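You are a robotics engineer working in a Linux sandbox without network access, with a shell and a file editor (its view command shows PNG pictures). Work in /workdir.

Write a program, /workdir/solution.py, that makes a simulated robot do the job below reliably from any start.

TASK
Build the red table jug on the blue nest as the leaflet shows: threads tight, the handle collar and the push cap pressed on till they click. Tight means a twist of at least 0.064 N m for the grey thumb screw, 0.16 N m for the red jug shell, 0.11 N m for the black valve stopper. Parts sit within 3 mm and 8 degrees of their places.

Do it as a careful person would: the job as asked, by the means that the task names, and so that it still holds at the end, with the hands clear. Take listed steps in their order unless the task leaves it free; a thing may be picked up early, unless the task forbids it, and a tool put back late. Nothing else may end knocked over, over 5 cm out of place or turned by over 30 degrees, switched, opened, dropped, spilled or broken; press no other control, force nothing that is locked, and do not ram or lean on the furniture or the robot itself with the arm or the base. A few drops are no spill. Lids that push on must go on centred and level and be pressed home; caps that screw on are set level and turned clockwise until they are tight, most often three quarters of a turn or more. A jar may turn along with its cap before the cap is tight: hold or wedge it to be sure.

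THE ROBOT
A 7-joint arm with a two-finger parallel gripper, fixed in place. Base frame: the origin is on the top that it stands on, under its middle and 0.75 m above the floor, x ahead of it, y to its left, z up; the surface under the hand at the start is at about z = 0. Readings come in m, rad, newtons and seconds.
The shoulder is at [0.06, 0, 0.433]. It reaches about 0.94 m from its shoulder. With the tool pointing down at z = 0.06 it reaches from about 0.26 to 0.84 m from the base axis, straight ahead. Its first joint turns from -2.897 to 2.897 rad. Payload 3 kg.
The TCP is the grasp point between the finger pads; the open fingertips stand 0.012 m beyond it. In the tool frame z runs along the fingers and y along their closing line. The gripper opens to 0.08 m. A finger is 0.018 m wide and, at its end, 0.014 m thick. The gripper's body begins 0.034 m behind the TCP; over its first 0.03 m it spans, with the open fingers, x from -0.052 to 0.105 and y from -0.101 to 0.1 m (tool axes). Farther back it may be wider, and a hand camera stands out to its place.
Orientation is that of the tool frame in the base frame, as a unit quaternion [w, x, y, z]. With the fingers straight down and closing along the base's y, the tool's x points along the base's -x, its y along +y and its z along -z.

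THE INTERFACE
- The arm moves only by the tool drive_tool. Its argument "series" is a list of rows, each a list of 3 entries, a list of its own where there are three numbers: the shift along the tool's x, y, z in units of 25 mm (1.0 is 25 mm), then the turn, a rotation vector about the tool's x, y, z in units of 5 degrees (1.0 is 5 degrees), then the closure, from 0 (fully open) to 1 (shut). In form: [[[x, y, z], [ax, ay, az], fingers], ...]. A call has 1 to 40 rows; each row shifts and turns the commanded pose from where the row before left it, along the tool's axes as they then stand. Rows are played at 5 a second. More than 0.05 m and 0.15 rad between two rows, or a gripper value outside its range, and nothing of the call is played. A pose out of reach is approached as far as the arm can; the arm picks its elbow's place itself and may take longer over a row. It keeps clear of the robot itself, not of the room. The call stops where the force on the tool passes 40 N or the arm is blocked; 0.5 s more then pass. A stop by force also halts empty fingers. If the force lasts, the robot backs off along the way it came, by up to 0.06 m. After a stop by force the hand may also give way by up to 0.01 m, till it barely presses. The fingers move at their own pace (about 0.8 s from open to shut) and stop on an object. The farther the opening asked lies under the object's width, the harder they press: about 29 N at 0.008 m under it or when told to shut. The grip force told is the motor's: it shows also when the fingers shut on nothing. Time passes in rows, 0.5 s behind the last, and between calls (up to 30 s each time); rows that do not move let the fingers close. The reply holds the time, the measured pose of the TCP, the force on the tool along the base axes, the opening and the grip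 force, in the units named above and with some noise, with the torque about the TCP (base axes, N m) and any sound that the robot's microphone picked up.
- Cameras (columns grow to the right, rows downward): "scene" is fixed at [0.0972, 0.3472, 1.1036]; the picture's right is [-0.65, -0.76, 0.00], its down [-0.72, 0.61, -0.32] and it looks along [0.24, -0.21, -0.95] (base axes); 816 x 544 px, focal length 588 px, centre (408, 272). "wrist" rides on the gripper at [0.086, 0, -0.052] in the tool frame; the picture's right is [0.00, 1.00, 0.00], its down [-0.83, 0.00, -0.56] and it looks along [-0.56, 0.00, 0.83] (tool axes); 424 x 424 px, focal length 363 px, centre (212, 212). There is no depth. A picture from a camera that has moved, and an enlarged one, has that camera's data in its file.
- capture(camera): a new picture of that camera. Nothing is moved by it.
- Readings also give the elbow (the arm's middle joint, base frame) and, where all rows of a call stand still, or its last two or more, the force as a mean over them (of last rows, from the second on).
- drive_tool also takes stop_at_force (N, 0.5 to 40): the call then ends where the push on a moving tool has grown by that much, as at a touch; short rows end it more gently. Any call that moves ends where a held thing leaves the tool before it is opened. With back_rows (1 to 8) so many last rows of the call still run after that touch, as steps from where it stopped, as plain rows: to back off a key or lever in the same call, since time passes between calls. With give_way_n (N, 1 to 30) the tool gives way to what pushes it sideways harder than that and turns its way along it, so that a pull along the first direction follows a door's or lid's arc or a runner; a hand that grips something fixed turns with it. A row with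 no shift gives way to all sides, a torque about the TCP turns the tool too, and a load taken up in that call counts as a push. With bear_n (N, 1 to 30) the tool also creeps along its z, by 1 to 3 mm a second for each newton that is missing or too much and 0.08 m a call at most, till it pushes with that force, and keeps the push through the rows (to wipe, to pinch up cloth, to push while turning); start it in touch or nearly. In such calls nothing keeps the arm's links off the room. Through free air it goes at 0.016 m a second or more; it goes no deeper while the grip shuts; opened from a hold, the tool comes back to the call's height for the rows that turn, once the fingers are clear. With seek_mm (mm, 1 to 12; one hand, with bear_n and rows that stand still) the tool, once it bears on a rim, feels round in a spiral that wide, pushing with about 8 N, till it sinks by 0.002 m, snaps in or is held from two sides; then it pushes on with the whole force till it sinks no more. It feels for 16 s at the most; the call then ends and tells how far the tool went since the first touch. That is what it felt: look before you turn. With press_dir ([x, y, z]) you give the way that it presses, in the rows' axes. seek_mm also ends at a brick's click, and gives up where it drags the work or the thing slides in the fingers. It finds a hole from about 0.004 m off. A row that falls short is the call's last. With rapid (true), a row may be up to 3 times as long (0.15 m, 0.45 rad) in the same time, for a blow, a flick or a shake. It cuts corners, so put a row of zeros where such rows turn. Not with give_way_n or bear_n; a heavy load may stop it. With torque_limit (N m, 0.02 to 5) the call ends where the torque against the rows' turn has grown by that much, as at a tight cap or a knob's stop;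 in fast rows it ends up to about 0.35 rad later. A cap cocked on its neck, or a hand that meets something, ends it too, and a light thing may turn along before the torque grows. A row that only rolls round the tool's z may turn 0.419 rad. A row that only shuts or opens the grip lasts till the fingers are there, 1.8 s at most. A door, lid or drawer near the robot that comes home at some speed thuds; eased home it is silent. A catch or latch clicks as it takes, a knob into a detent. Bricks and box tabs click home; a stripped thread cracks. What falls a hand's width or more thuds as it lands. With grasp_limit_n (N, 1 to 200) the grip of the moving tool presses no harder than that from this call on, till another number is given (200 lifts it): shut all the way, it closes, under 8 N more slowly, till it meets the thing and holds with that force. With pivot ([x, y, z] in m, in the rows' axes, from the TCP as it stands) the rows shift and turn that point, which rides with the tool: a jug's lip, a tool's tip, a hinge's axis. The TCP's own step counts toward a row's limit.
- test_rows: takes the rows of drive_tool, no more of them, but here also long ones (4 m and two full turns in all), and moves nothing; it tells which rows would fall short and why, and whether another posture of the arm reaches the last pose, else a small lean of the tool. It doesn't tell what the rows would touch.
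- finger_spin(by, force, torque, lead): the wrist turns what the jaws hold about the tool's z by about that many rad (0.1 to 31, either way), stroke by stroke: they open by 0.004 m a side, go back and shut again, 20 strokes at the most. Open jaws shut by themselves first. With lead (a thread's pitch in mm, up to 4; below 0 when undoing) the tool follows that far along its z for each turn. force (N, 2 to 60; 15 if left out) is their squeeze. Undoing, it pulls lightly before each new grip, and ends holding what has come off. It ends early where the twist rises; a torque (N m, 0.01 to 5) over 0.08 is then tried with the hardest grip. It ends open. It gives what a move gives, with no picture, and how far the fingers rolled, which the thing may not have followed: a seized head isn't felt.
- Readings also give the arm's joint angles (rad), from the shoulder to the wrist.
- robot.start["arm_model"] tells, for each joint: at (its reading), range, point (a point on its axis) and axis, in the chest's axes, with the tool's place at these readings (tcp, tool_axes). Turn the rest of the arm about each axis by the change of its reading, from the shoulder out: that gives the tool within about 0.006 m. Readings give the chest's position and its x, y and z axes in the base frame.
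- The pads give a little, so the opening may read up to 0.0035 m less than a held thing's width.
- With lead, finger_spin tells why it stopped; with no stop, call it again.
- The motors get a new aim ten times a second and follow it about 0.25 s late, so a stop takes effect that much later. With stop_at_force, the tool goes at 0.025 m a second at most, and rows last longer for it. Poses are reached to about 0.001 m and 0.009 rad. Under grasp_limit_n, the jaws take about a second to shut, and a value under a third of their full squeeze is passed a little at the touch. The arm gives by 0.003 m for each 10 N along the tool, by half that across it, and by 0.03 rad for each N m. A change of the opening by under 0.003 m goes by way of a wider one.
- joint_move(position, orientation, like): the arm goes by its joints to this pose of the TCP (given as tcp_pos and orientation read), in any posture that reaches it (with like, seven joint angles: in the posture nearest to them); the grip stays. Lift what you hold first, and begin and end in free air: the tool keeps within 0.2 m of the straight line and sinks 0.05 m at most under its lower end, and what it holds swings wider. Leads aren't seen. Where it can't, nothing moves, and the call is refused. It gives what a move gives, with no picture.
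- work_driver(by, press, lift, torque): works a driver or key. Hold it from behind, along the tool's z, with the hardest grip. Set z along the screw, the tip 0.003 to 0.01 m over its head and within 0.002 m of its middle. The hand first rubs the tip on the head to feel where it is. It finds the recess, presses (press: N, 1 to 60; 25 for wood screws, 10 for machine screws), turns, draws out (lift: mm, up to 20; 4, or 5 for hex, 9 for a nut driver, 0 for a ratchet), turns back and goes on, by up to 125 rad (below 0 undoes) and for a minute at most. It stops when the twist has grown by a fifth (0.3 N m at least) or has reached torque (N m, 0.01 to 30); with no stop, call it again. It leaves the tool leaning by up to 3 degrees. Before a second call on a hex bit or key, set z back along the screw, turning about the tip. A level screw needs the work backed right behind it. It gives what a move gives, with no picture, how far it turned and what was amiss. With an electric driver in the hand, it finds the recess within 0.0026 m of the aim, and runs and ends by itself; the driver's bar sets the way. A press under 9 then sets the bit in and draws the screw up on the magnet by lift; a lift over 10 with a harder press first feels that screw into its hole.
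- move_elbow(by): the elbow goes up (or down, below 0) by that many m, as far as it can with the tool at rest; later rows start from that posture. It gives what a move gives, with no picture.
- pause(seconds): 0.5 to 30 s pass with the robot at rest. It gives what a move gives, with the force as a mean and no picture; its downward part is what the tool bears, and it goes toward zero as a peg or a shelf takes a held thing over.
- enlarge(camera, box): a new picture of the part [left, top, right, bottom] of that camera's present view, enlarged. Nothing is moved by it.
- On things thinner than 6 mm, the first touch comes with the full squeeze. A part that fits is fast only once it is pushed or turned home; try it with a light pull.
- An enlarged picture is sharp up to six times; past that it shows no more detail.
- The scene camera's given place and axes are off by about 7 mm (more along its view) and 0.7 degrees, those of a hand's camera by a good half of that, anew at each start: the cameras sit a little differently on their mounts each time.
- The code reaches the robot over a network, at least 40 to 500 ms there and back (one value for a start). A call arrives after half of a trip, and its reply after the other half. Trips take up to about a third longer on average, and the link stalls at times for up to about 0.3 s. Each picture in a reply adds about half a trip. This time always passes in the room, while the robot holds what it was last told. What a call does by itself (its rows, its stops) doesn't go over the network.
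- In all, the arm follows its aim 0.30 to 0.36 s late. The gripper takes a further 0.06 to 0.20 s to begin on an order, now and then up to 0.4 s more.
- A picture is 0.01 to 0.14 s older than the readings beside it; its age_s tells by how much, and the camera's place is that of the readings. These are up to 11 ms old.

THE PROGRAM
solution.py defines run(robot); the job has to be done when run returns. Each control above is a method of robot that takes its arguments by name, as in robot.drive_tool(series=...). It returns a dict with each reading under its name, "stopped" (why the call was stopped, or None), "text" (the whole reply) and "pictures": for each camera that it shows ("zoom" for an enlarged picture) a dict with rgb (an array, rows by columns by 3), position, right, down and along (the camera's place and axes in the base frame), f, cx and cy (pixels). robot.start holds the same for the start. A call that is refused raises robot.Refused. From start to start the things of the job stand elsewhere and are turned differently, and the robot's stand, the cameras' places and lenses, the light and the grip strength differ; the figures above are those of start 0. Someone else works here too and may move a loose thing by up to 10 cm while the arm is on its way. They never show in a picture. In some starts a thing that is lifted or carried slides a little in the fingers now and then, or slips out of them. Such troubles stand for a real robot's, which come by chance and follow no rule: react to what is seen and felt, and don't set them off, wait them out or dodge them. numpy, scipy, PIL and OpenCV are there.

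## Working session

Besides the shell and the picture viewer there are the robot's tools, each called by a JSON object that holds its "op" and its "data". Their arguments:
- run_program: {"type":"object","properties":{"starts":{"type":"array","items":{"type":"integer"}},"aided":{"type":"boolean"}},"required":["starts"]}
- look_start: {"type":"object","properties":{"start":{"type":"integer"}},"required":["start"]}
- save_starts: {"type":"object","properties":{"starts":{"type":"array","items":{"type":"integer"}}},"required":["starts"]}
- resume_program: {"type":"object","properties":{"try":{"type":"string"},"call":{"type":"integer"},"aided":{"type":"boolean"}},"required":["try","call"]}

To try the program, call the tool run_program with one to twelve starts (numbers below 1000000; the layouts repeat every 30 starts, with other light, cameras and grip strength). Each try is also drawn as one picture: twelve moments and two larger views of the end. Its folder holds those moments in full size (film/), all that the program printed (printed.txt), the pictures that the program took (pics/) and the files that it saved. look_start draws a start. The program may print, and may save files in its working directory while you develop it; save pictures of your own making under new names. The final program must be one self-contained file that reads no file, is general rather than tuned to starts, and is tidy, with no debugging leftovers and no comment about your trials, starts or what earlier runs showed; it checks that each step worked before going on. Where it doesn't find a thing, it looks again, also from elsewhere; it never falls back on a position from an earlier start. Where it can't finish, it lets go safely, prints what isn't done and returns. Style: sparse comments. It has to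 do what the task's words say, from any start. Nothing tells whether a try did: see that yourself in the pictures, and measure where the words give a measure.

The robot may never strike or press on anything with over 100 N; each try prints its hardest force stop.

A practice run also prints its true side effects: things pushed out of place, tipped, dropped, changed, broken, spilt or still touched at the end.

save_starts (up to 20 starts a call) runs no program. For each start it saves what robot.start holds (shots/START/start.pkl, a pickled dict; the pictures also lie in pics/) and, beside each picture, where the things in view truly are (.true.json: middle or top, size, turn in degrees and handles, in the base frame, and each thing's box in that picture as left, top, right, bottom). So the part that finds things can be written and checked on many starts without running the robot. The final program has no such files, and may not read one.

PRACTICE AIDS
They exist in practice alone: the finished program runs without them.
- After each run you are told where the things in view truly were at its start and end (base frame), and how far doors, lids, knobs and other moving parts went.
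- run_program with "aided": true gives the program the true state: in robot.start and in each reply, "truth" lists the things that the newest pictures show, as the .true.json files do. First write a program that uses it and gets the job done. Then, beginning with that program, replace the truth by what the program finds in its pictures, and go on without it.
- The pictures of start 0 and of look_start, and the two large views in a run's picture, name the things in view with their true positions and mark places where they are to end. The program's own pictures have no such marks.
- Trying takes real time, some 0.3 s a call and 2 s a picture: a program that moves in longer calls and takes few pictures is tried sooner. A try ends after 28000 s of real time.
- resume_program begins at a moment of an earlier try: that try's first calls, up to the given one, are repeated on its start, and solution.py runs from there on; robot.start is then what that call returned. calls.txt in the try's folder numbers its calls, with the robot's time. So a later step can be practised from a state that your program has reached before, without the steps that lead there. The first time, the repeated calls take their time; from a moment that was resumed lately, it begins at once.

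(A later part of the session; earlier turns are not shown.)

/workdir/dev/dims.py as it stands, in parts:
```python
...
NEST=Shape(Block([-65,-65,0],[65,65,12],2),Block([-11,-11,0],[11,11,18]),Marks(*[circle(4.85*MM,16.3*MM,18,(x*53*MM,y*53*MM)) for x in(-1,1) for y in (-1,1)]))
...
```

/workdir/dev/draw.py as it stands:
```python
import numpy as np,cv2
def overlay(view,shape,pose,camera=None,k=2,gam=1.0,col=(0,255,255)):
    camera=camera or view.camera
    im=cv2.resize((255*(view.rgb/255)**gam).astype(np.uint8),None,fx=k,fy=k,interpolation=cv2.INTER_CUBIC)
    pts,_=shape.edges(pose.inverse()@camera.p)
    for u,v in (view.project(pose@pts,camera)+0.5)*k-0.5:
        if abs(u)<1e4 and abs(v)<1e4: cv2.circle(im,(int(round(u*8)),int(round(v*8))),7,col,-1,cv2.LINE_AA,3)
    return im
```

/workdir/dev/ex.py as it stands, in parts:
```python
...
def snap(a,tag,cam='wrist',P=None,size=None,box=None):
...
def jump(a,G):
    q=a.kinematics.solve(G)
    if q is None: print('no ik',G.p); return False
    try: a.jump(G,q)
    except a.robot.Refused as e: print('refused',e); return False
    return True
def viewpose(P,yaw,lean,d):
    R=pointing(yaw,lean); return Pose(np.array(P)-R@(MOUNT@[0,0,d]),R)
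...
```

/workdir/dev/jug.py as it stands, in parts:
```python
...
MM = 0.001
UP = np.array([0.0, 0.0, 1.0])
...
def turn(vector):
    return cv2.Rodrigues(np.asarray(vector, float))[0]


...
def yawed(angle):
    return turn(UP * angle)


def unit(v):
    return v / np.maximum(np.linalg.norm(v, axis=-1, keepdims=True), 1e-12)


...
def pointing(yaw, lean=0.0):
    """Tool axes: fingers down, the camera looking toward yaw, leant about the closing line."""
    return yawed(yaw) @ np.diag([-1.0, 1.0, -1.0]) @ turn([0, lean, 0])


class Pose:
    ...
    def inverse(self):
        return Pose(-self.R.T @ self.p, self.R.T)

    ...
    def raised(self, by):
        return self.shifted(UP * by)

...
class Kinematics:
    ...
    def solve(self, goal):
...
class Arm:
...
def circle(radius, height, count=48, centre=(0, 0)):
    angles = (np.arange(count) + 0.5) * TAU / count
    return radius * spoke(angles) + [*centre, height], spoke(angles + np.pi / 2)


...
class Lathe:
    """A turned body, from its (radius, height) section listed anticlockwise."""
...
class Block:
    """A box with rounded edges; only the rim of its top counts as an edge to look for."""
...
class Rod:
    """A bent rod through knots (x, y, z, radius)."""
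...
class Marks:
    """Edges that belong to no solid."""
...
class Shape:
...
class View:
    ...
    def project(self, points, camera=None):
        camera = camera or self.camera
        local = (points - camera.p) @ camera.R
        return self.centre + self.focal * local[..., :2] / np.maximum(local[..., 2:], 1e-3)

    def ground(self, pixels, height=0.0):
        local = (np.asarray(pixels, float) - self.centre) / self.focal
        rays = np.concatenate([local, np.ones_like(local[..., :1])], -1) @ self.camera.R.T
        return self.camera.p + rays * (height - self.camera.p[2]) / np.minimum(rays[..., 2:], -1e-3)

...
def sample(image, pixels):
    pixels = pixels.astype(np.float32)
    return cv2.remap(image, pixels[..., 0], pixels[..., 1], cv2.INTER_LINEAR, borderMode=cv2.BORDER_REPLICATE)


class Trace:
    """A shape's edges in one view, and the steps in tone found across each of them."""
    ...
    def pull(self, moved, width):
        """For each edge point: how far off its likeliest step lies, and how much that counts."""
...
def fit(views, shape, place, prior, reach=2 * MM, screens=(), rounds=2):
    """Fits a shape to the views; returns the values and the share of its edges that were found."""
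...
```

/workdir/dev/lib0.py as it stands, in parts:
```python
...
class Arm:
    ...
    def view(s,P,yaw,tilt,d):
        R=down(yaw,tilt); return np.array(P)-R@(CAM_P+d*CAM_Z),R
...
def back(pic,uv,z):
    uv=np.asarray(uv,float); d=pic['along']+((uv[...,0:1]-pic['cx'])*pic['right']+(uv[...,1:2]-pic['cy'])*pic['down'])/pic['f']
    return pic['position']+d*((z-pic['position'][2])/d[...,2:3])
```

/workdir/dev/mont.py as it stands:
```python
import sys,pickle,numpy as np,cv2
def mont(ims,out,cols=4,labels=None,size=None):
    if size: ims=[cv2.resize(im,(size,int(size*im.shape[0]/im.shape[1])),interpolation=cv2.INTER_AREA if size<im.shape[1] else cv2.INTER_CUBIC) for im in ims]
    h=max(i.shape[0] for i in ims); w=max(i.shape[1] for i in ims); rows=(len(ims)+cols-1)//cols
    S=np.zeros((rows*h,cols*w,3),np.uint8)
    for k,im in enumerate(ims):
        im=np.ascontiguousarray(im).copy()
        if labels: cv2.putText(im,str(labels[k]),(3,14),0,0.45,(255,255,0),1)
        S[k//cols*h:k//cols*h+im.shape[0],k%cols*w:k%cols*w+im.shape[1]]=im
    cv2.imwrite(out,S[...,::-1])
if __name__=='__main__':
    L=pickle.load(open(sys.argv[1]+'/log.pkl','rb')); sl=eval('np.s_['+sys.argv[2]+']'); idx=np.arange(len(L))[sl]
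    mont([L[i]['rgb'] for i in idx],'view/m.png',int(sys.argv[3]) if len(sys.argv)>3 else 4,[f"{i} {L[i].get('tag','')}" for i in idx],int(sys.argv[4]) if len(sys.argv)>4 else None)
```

View /workdir/view/m.png

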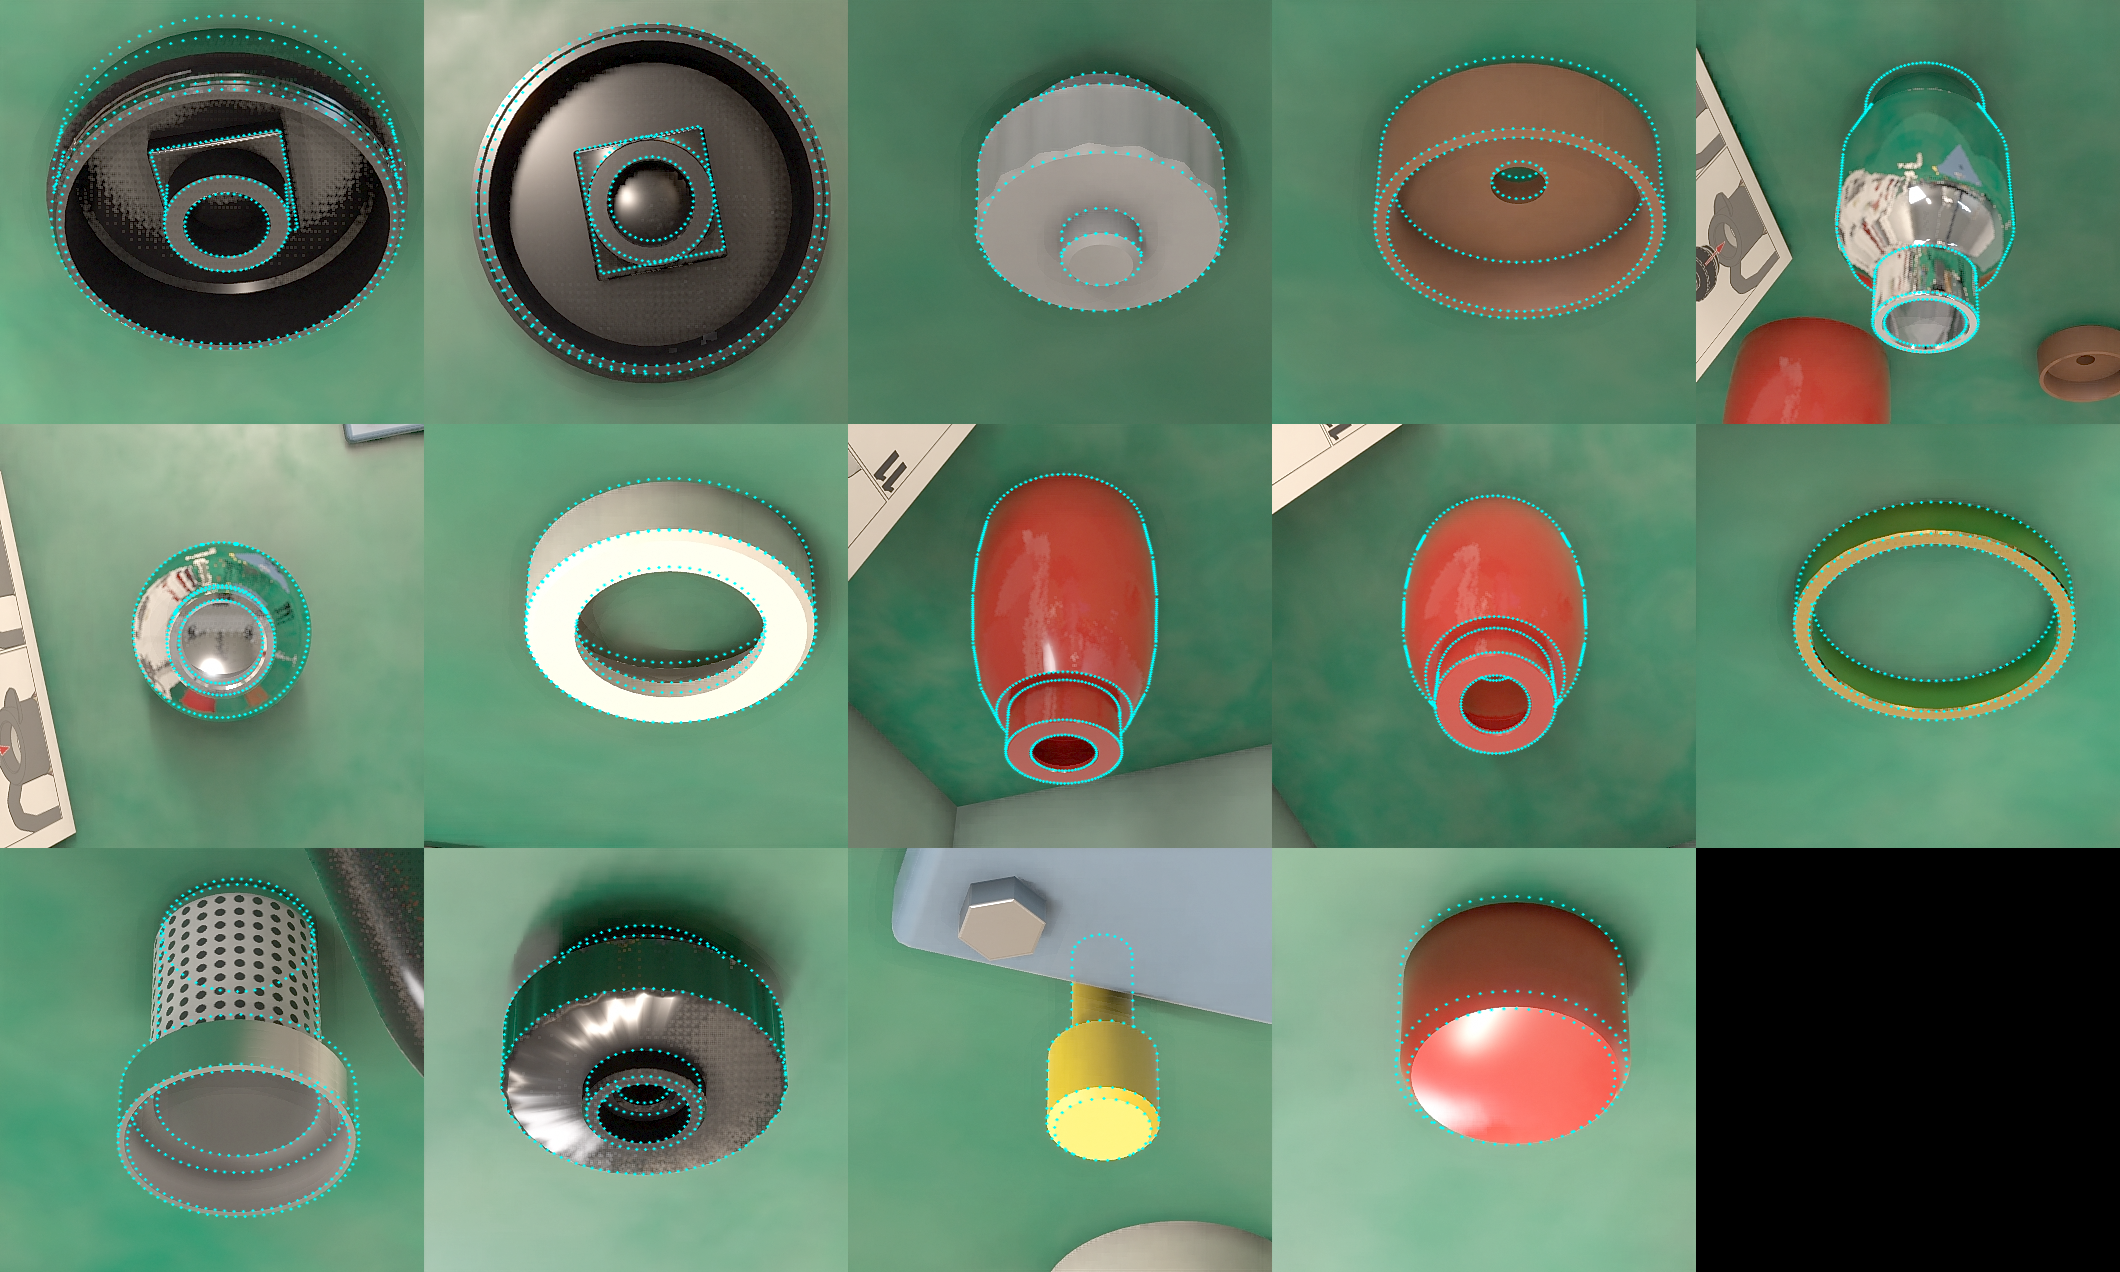

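```bash
cd /workdir
cat > solution.py <<'E'
import sys; sys.path.insert(0,'/workdir/dev')
from ex import *
def run(robot):
    a=Arm(robot)
    sc=robot.start['pictures']['scene']; print(sc['position'],sc['along'])
    T={t['name']:t for t in robot.start['truth']}
    S=np.array([0.42,0.0,0.33]); ray=unit(S-sc['position']); print(ray)
    z=unit(-UP+ray*ray[2])
    for k in range(4):
        R=np.stack([ray,np.cross(z,ray),z],1)@turn([0,0,k*np.pi/2])
        if jump(a,Pose(S,R)): snap(a,f'hand{k}','scene',S-z*0.07,0.22)
    jump(a,Pose([0.42,0.1,0.35],pointing(0)))
    N=back(sc,[472,246],0.018); print(N)
    for yaw,lean,d in [(0,0,0.22),(0,0.6,0.3),(1.6,0,0.25),(3.1,0,0.25),(-1.5,0,0.25),(0.8,-0.3,0.33)]:
        if jump(a,viewpose(N,yaw,lean,d)): snap(a,'nest',P=N,size=0.2)
    P=np.array(T['black handle collar']['centre'])
    jump(a,Pose([0.35,-0.15,0.35],pointing(0)))
    for yaw,lean,d in [(-0.8,0.6,0.35),(-0.8,0,0.35),(0.4,0,0.35),(1.6,0,0.35),(2.6,0,0.4),(-2.2,0,0.42)]:
        if jump(a,viewpose(P,yaw,lean,d)): snap(a,'collar',P=P,size=0.17)
    for P,yaw,lean,d in [([0.4,-0.15,0.03],-0.8,0.2,0.45),([0.6,-0.05,0.05],-0.8,0.2,0.55),([0.6,-0.05,0.05],0.5,0.1,0.55),([0.7,0.35,0.0],0.5,0.1,0.6),([0.2,0.05,0.0],3.1,0.3,0.5)]:
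        if jump(a,viewpose(P,yaw,lean,d)): snap(a,'wide')
E
```

```text
(no output)
```

{"op": "run_program", "data": {"starts": [4], "aided": true}}

```text
start 4: the program ran to its end; ended at 89 s after 42 calls; force stops 1, the hardest at 40 N; side effects: none; picture: runs/008_start4/film.png
truly, at the start (base frame, m): black jug foot middle [0.428, 0.323, 0.013], turned -155.0 degrees; brown rubber cushion middle [0.523, 0.399, 0.01], turned 42.0 degrees; wide glass liner middle [0.568, 0.117, 0.056], turned 50.0 degrees; white neck gasket middle [0.36, 0.231, 0.006], turned -130.0 degrees; gold trim ring middle [0.284, 0.032, 0.005], turned -97.0 degrees; steel tea strainer middle [0.285, -0.104, 0.023], turned -11.0 degrees; yellow valve pin middle [0.483, 0.154, 0.015], turned -32.0 degrees; grey thumb screw middle [0.65, 0.383, 0.013], turned -41.0 degrees; red jug shell middle [0.706, 0.223, 0.072], turned 139.0 degrees; black handle collar middle [0.331, -0.297, 0.025], turned 79.0 degrees; black valve stopper middle [0.506, 0.009, 0.014], turned -173.0 degrees; red push cap middle [0.299, 0.204, 0.009], turned -57.0 degrees; jug leaflet middle [0.702, -0.063, 0.133], turned -137.0 degrees
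truly, at the end (base frame, m): black jug foot middle [0.428, 0.323, 0.013], turned -155.0 degrees; brown rubber cushion middle [0.523, 0.399, 0.01], turned 42.0 degrees; wide glass liner middle [0.568, 0.117, 0.056], turned 50.0 degrees; white neck gasket middle [0.36, 0.231, 0.006], turned -130.0 degrees; gold trim ring middle [0.284, 0.032, 0.005], turned -97.0 degrees; steel tea strainer middle [0.285, -0.104, 0.023], turned -11.0 degrees; yellow valve pin middle [0.483, 0.154, 0.015], turned -32.0 degrees; grey thumb screw middle [0.65, 0.383, 0.013], turned -41.0 degrees; red jug shell middle [0.706, 0.223, 0.072], turned 139.0 degrees; black handle collar middle [0.331, -0.297, 0.025], turned 79.0 degrees; black valve stopper middle [0.506, 0.009, 0.014], turned -173.0 degrees; red push cap middle [0.299, 0.204, 0.009], turned -57.0 degrees
[ 0.052 -0.494  0.564] [ 0.238  0.698 -0.675]
[ 0.558  0.75  -0.355]
[0.411 0.106 0.018]
no ik [0.279 0.047 0.403]
```

```bash
cd /workdir; tail -16 runs/008_start4/calls.txt | tr '\n' ';'; cat > dev/hand.py <<'E'
import pickle,sys; sys.path.insert(0,'dev')
from jug import *
from mont import mont
L=pickle.load(open('runs/008_start4/log.pkl','rb')); print([(i,l['tag']) for i,l in enumerate(L)])
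ims=[]
for k in (0,1,2):
    v=View(L[k]); T=Pose(L[k]['tcp'],L[k]['R']); ax=[1,0,1][k]
    a,z=np.meshgrid(np.arange(-130,130,.5),np.arange(-230,30,.5))
    P=np.zeros(a.shape+(3,)); P[...,ax]=a; P[...,2]=z
    im=sample(v.rgb,v.project(T@(P*MM))).astype(np.uint8)
    for g in range(-120,130,20): cv2.line(im,((g+130)*2,0),((g+130)*2,520),(255,0,0) if g==0 else (0,200,255),1); cv2.putText(im,str(g),((g+130)*2,515),0,.35,(255,255,0))
    for g in range(-220,30,20): cv2.line(im,(0,(g+230)*2),(520,(g+230)*2),(255,0,0) if g==0 else (0,200,255),1); cv2.putText(im,str(g),(0,(g+230)*2),0,.35,(255,255,0))
    ims.append(im)
mont(ims,'view/m.png',3)
E
python3 dev/hand.py
```

```text
27 63.3 s joint_move;28 63.6 s enlarge;29 66.3 s joint_move;30 66.6 s enlarge;31 68.4 s joint_move;32 68.7 s enlarge;33 76.1 s joint_move;34 76.4 s enlarge;35 79.5 s joint_move;36 79.8 s capture;37 82.1 s joint_move;38 82.4 s capture;39 85.8 s joint_move;40 86.1 s capture;41 88.9 s joint_move;42 89.2 s capture;[(0, 'hand0'), (1, 'hand1'), (2, 'hand2'), (3, 'hand3'), (4, 'nest'), (5, 'nest'), (6, 'nest'), (7, 'nest'), (8, 'nest'), (9, 'nest'), (10, 'collar'), (11, 'collar'), (12, 'collar'), (13, 'collar'), (14, 'collar'), (15, 'collar'), (16, 'wide'), (17, 'wide'), (18, 'wide'), (19, 'wide')]
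```

View /workdir/view/m.png

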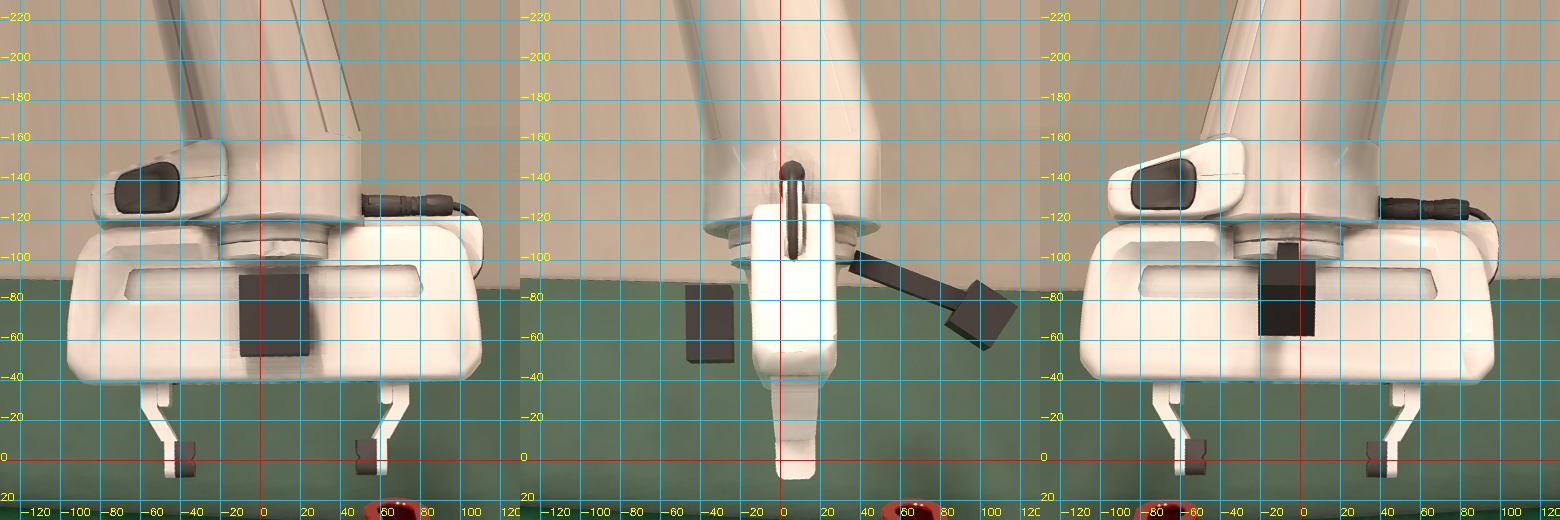

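```bash
cd /workdir
cat runs/008_start4/calls.txt | tr '\n' ';' | head -c 900; python3 -c "
import pickle,numpy as np
np.set_printoptions(precision=3,suppress=True)
L=pickle.load(open('runs/008_start4/log.pkl','rb'))
for i,l in enumerate(L): print(i,l['tag'],l['tcp'],l['R'][:,2],round(l['cx']),round(l['cy']))"; python3 dev/mont.py runs/008_start4 10:20 5 380
```

```text
1 5.9 s joint_move;2 6.2 s enlarge;3 9.4 s joint_move;4 9.7 s enlarge;5 13.2 s joint_move;6 13.5 s enlarge;7 16.9 s joint_move;8 17.2 s enlarge;9 19.4 s joint_move;10 21.5 s joint_move;11 21.8 s enlarge;12 24.6 s joint_move;13 24.9 s enlarge;14 28.4 s joint_move;15 28.7 s enlarge;16 31.8 s joint_move;17 32.1 s enlarge;18 39.8 s joint_move;19 40.1 s enlarge;20 47.7 s joint_move;21 48.0 s enlarge;22 52.4 s joint_move;23 56.2 s joint_move;24 56.5 s enlarge;25 59.8 s joint_move;26 60.0 s enlarge;27 63.3 s joint_move;28 63.6 s enlarge;29 66.3 s joint_move;30 66.6 s enlarge;31 68.4 s joint_move;32 68.7 s enlarge;33 76.1 s joint_move;34 76.4 s enlarge;35 79.5 s joint_move;36 79.8 s capture;37 82.1 s joint_move;38 82.4 s capture;39 85.8 s joint_move;40 86.1 s capture;41 88.9 s joint_move;42 89.2 s capture;0 hand0 [ 0.419 -0.     0.33 ] [-0.212 -0.283 -0.935] -78 984
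1 hand1 [ 0.42  -0.001  0.33 ] [-0.209 -0.285 -0.936] -78 984
2 hand2 [ 0.42 -0.    0.33] [-0.21  -0.288 -0.934] -78 984
3 hand3 [ 0.42 -0.    0.33] [-0.215 -0.285 -0.934] -78 984
4 nest [0.373 0.106 0.147] [ 0.     0.002 -1.   ] 213 212
5 nest [0.453 0.106 0.226] [-0.563 -0.001 -0.826] 211 212
6 nest [0.413 0.052 0.172] [ 0.    -0.006 -1.   ] 212 210
7 nest [0.466 0.103 0.172] [-0.006  0.    -1.   ] 212 214
8 nest [0.407 0.16  0.172] [ 0.  0. -1.] 213 212
9 nest [ 0.299 -0.009  0.199] [ 0.208  0.215 -0.954] 213 213
10 collar [ 0.355 -0.305  0.294] [-0.378  0.371 -0.848] 253 192
11 collar [ 0.253 -0.218  0.262] [-0.003  0.003 -1.   ] 210 209
12 collar [ 0.229 -0.34   0.262] [ 0.002 -0.002 -1.   ] 210 213
13 collar [ 0.334 -0.407  0.262] [-0.003 -0.    -1.   ] 213 212
14 collar [ 0.374 -0.397  0.276] [-0.002 -0.006 -1.   ] 205 231
15 collar [ 0.419 -0.176  0.32 ] [ 0.002  0.001 -1.   ] 212 210
16 wide [ 0.331 -0.078  0.376] [-0.136  0.144 -0.98 ] 212 212
17 wide [0.504 0.05  0.488] [-0.136  0.142 -0.98 ] 212 212
18 wide [ 0.44  -0.138  0.473] [-0.085 -0.048 -0.995] 212 212
19 wide [0.519 0.252 0.466] [-0.086 -0.051 -0.995] 212 212
```

View /workdir/view/m.png

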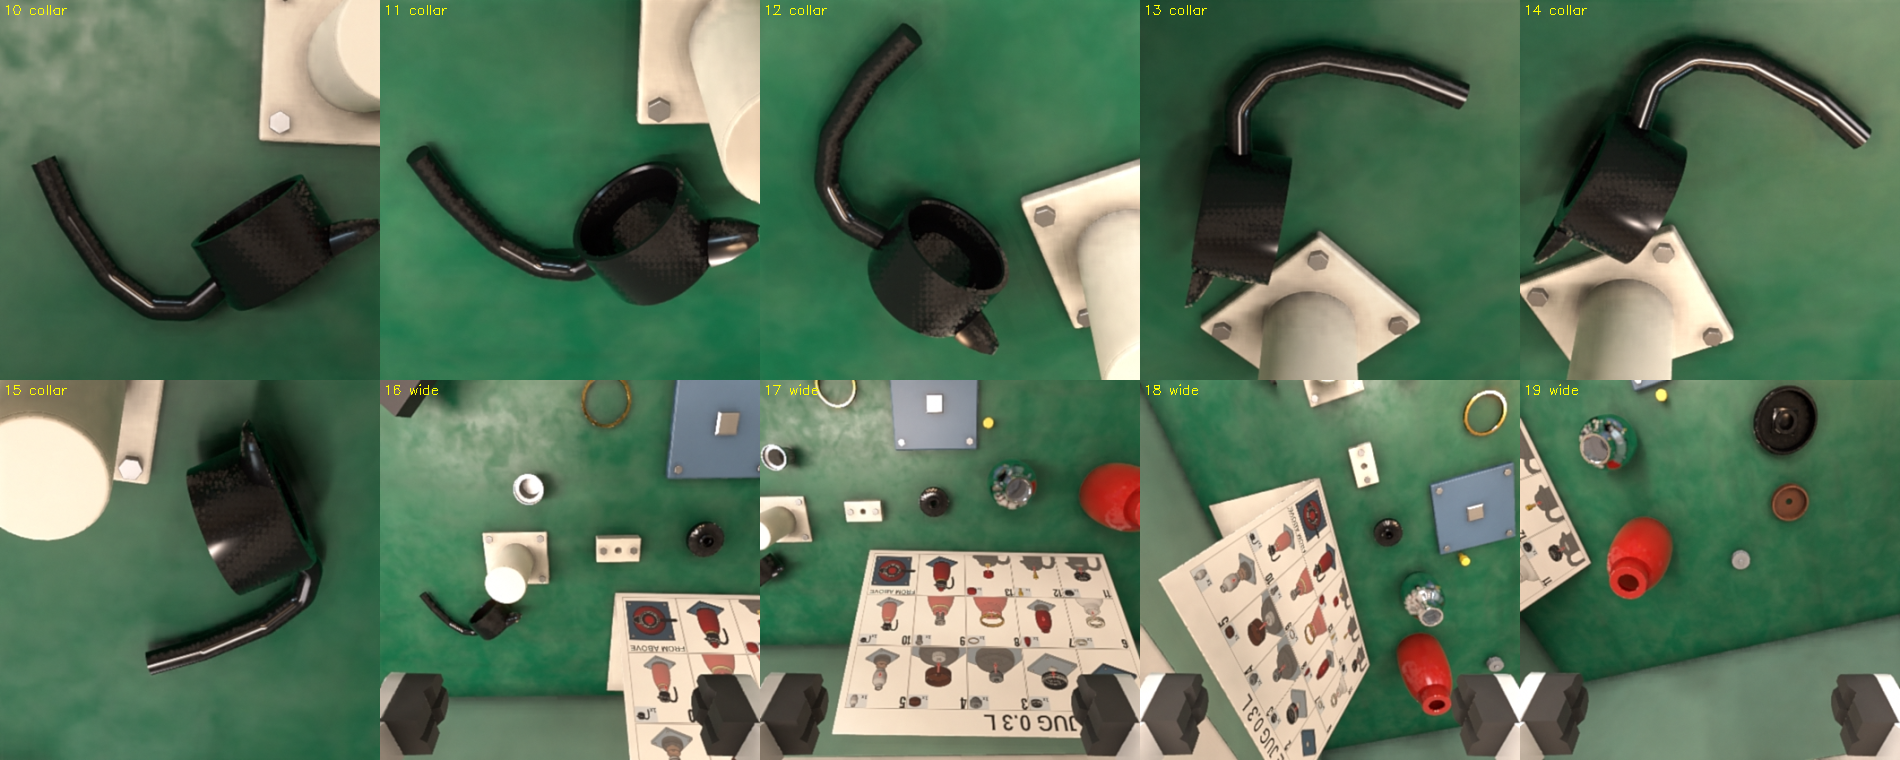

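```bash
cd /workdir; cat > dev/cal4.py <<'E'
import pickle,sys,time; sys.path.insert(0,'dev')
from jug import *
from draw import overlay; from mont import mont
np.set_printoptions(precision=2,suppress=True,linewidth=150)
L=pickle.load(open('runs/008_start4/log.pkl','rb'))
NEST=Shape(Block([-65,-65,0],[65,65,12],2),Block([-11,-11,0],[11,11,18]),Marks(*[circle(4.85*MM,16.3*MM,18,(x*53*MM,y*53*MM)) for x in(-1,1) for y in (-1,1)]))
V=[View(p) for p in L[4:10]]; N=np.array([0.411,0.106,0])
def place(v,view): return Pose(N+v[:3],yawed(np.pi/4+v[3])), view.given@Pose(v[4:7],turn(v[7:10]))
def blobs(view):
    r=view.rgb; m=((r[...,0]>r[...,2]*1.0)&(r[...,0]>r[...,1]*0.95)&(r[...,2]>60)).astype(np.uint8)
    n,lab,st,c=cv2.connectedComponentsWithStats(m); return c[1:][st[1:,4]>60]
B=[blobs(v) for v in V]
def res(x):
    out=[]
    for v,b in zip(V,B):
        P,C=place(x[:10],v); s=.053
        uv=v.project(P@np.array([[s,s,0.016],[-s,s,0.016],[s,-s,0.016],[-s,-s,0.016],[0,0,0.017]]),C)
        d=b[None]-uv[:,None]; out.append(d[range(5),np.linalg.norm(d,axis=2).argmin(1)].ravel())
    return np.concatenate(out)
x0=optimize.least_squares(res,np.zeros(10),loss='cauchy',f_scale=3,x_scale=0.001).x
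v,s=fit(V,NEST,lambda v,w:place(v+x0,w),[.005]*3+[.02]+[.005]*3+[.01]*3,2*MM,rounds=3); x0+=v; print(x0*1000,s)
COR=Pose(x0[4:7],turn(x0[7:10])); pickle.dump((COR.p,COR.R),open('dev/cor4.pkl','wb'))
NP=Pose(N+x0[:3],yawed(np.radians(-135)))
k=424/380
def tri(obs):
    A=np.zeros((3,3)); b=np.zeros(3)
    for i,u,v in obs:
        w=View(L[i],COR); j=i-10; uv=np.array([u-380*(j%5),v-380*(j//5)])*k
        d=unit(w.ground(uv,-1)-w.camera.p); M=np.eye(3)-np.outer(d,d); A+=M; b+=M@w.camera.p
    return NP.inverse()@np.linalg.solve(A,b)*1000
def gr(i,u,v,z=0):
    j=i-10; return NP.inverse()@View(L[i],COR).ground(np.array([u-380*(j%5),v-380*(j//5)])*k,z)*1000
print('post bolt',tri([(10,279,122),(11,658,109),(12,1045,215),(13,1318,259),(14,1663,252)]),tri([(13,1220,329),(15,131,467),(14,1538,296)]),tri([(13,1397,326),(14,1713,336)]))
print('post plate corner',tri([(10,260,139),(11,638,124),(12,1021,198),(13,1320,232)]))
print('post top',tri([(15,38,470),(16,505,584)]))
print('block',tri([(16,618,550),(17,863,511),(18,1363,466)]),gr(16,596,562,.02),gr(16,641,562,.02),gr(16,597,540,.02))
print('leaflet front',tri([(17,870,550),(18,1320,479),(16,615,593)]),gr(17,1103,555),gr(19,1590,562))
print('leaflet top',tri([(17,832,734),(18,1158,577)]),'back',gr(18,1210,507),gr(16,607,689))
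print('wall back',gr(16,460,697),gr(16,600,697),gr(18,1360,745),gr(19,1522,613),'left',gr(19,1700,655),gr(19,1880,618))
print('collar tip',tri([(10,44,160),(11,419,156),(12,908,34),(13,1468,96),(15,148,662)]),'spout',tri([(13,1188,307),(14,1536,262),(15,247,420)]))
w=View(L[10],COR); X,Y=np.meshgrid(np.arange(250,430,.25),np.arange(-210,-390,-.25))
im=(255*(sample(w.rgb,w.project(np.stack([X,Y,0*X+25],-1)*MM))/255)**.6).astype(np.uint8)
for g in range(0,720,40):
    cv2.line(im,(g,0),(g,720),(0,200,255),1); cv2.line(im,(0,g),(720,g),(0,200,255),1); cv2.putText(im,str(250+g//4),(g,715),0,.35,(255,255,0)); cv2.putText(im,str(-210-g//4),(0,g),0,.35,(255,255,0))
mont([im],'view/m.png',1)
E
python3 dev/cal4.py
```

```text
[-4.51 11.27  1.04  3.4   0.08 -0.66 -3.36 -0.24 -1.54 -6.46] 0.725743865943101
post bolt [306.16 205.55   9.26] [268.75 223.48  54.31] [308.31 147.3   14.1 ]
post plate corner [315.08 214.5    3.79]
post top [269.84 174.67  90.48]
block [125.38 160.52  15.2 ] [155.46 176.39  18.96] [ 91.86 177.09  18.96] [154.74 143.88  18.96]
leaflet front [123.85 232.21   7.22] [-300.39  250.02   -1.04] [-296.85  251.21   -1.04]
leaflet top [130.13 386.4  262.83] back [127.65 427.08  -1.04] [129.51 426.06  -1.04]
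wall back [392.28 441.79  -1.04] [141.43 444.35  -1.04] [-577.95  333.51   -1.04] [-364.79  434.88   -1.04] left [-569.22  122.31   -1.04] [-572.3  -255.23   -1.04]
collar tip [416.04 228.7    8.57] spout [261.55 246.22  42.7 ]
```

View /workdir/view/m.png

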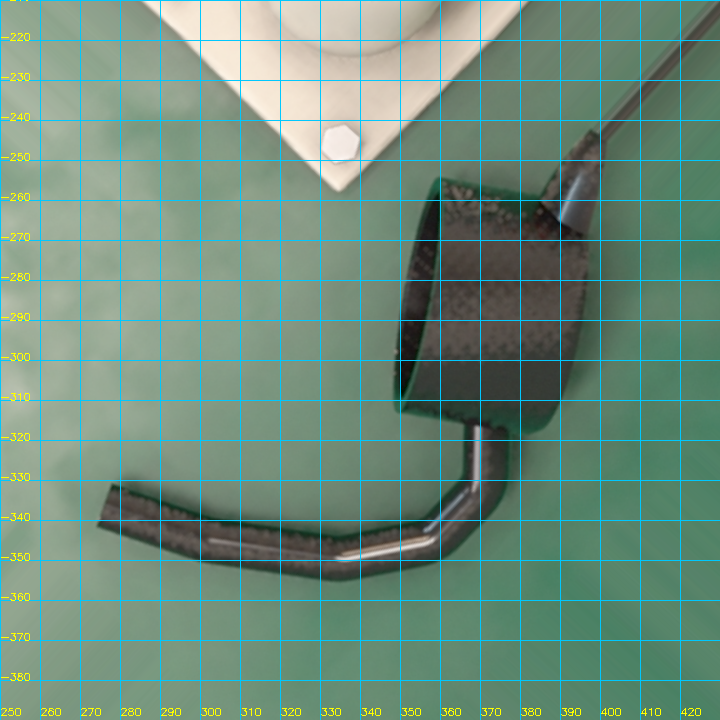

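```bash
cd /workdir
cat > dev/col.py <<'E'
import pickle,sys,time; sys.path.insert(0,'dev')
from jug import *
from draw import overlay; from mont import mont
from types import SimpleNamespace as NS
np.set_printoptions(precision=2,suppress=True,linewidth=150)
L=pickle.load(open('runs/008_start4/log.pkl','rb')); L6=pickle.load(open('runs/006_start0/log.pkl','rb'));L7=pickle.load(open('runs/007_start0/log.pkl','rb'))
C4=Pose(*pickle.load(open('dev/cor4.pkl','rb'))); C0=Pose(*pickle.load(open('dev/cor0.pkl','rb')))
G=[[View(p,C4) for p in L[10:16]],[View(p,C0) for p in L6[:2]+[L7[26]]]]
def mk(d):
    d=NS(**d)
    return Shape(Lathe((d.lo,0),(d.R,0),(d.R,d.H),(d.up,d.H),(d.up,d.s),(d.lo,d.s),plain=(5,)),
      Rod((-28,0,d.z0,d.r),(d.x1,0,d.z1,d.r),(d.x2,0,d.z2,d.r),(d.x3,0,d.z3,d.r),(d.x4,0,d.z4,d.r),(d.x5,0,d.z5,d.r)),
      Rod((29,d.sy,d.sz,d.sr),(d.tx,d.ty,d.tz,d.tr)),Rod((29,-d.sy,d.sz,d.sr),(d.tx,-d.ty,d.tz,d.tr)))
d=dict(lo=26.3,R=29.5,H=38,up=19.5,s=18,z0=26,r=5.7,x1=-50,z1=30,x2=-67,z2=19,x3=-75,z3=-6,x4=-75,z4=-40,x5=-69,z5=-70,sy=5,sz=31,sr=6,tx=48,ty=2,tz=36,tr=2)
z=np.array([.98,-.19,0]); z=unit(z); x=unit(np.array([.19,.98,.33])); x=unit(x-z*(x@z))
P=[Pose([.353,-.284,.0305],np.stack([x,np.cross(z,x),z],1)),Pose([.3735,-.2345,.0745],yawed(np.pi/4))]
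def sc(sh,g,pose,wd):
    W=[]
    for w in G[g]:
        t=Trace(w,sh,pose,wd*2); W.append(t.pull(np.zeros(len(t.points)),max(wd/t.grain,.7))[1])
    return np.concatenate(W).mean()
sh=mk(d)
P[1]=max((sc(sh,1,P[1].raised(e*MM),.001),e,P[1].raised(e*MM)) for e in range(-6,8))[2]
for st in (3,2,1.5,1,.6,.3):
    for g in (0,1):
        pl=lambda v,w:(P[g]@Pose(v[:3],turn(v[3:])),w.camera)
        v,s=fit(G[g],mk(d),pl,[.003]*3+[.1 if g==0 else .01]*3,st*MM*2,rounds=2); P[g]=pl(v,G[g][0])[0]; print(s,P[g].p*1000,np.degrees(P[g].tilt),P[g].R[:,0])
    for key in d:
        if key in('R',): continue
        k=st if key[0] in 'xz' or key=='s' else min(st,1)*.7
        def tot(dd): sh=mk(dd); return sc(sh,0,P[0],st*.6*MM)*2+sc(sh,1,P[1],st*.6*MM)
        d[key]=max((tot({**d,key:d[key]+e*k})-.0005*abs(e),d[key]+e*k) for e in (-1,0,1))[1]
print({k:round(x,1) for k,x in d.items()})
mont([overlay(G[g][i],mk(d),P[g],gam=.5,k=1) for g,i in [(0,0),(0,1),(0,3),(0,5),(1,0),(1,1)]],'view/m.png',3,size=500)
E
time python3 dev/col.py
```

```text
0.3685832598250359 [ 353.43 -283.35   29.8 ] 91.06884277514264 [0.15 0.93 0.34]
0.4922687108672583 [ 375.04 -233.39   78.78] 0.7328070198136206 [ 0.7   0.71 -0.01]
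0.39502250998181254 [ 353.44 -283.41   29.91] 90.93465590500603 [0.15 0.93 0.35]
0.5336208944566262 [ 375.   -233.32   78.92] 0.7491926138460924 [ 0.7   0.71 -0.01]
0.41457183661490116 [ 353.48 -283.27   30.04] 91.11804254320967 [0.16 0.93 0.34]
0.533354541645509 [ 374.98 -233.25   79.49] 0.774045717048079 [ 0.7   0.71 -0.01]
0.43589325979063714 [ 353.47 -283.17   30.13] 91.12145915656453 [0.16 0.93 0.34]
0.5269092011232334 [ 375.01 -233.09   79.98] 0.7062437014391645 [ 0.7   0.71 -0.01]
0.46382781000653167 [ 353.41 -283.09   30.22] 91.08368888729208 [0.16 0.93 0.34]
0.5372364365930898 [ 375.16 -232.9    80.69] 0.5318674706079957 [ 0.7   0.71 -0.  ]
0.5126629068259454 [ 353.5  -283.03   30.16] 91.07177745916158 [0.16 0.93 0.34]
0.5603443916687284 [ 375.44 -232.85   81.1 ] 0.3989116185875445 [0.7  0.71 0.  ]
{'lo': 27.0, 'R': 29.5, 'H': 34.8, 'up': 18.8, 's': 14.6, 'z0': 22.7, 'r': 5.7, 'x1': -44.9, 'z1': 30.0, 'x2': -67.0, 'z2': 19.0, 'x3': -76.0, 'z3': -6.4, 'x4': -75.9, 'z4': -46.5, 'x5': -71.1, 'z5': -68.5, 'sy': 5.5, 'sz': 31.0, 'sr': 5.5, 'tx': 49.4, 'ty': 2.0, 'tz': 34.8, 'tr': 1.7}
real	3m46.976s
user	3m16.652s
sys	0m0.961s
```

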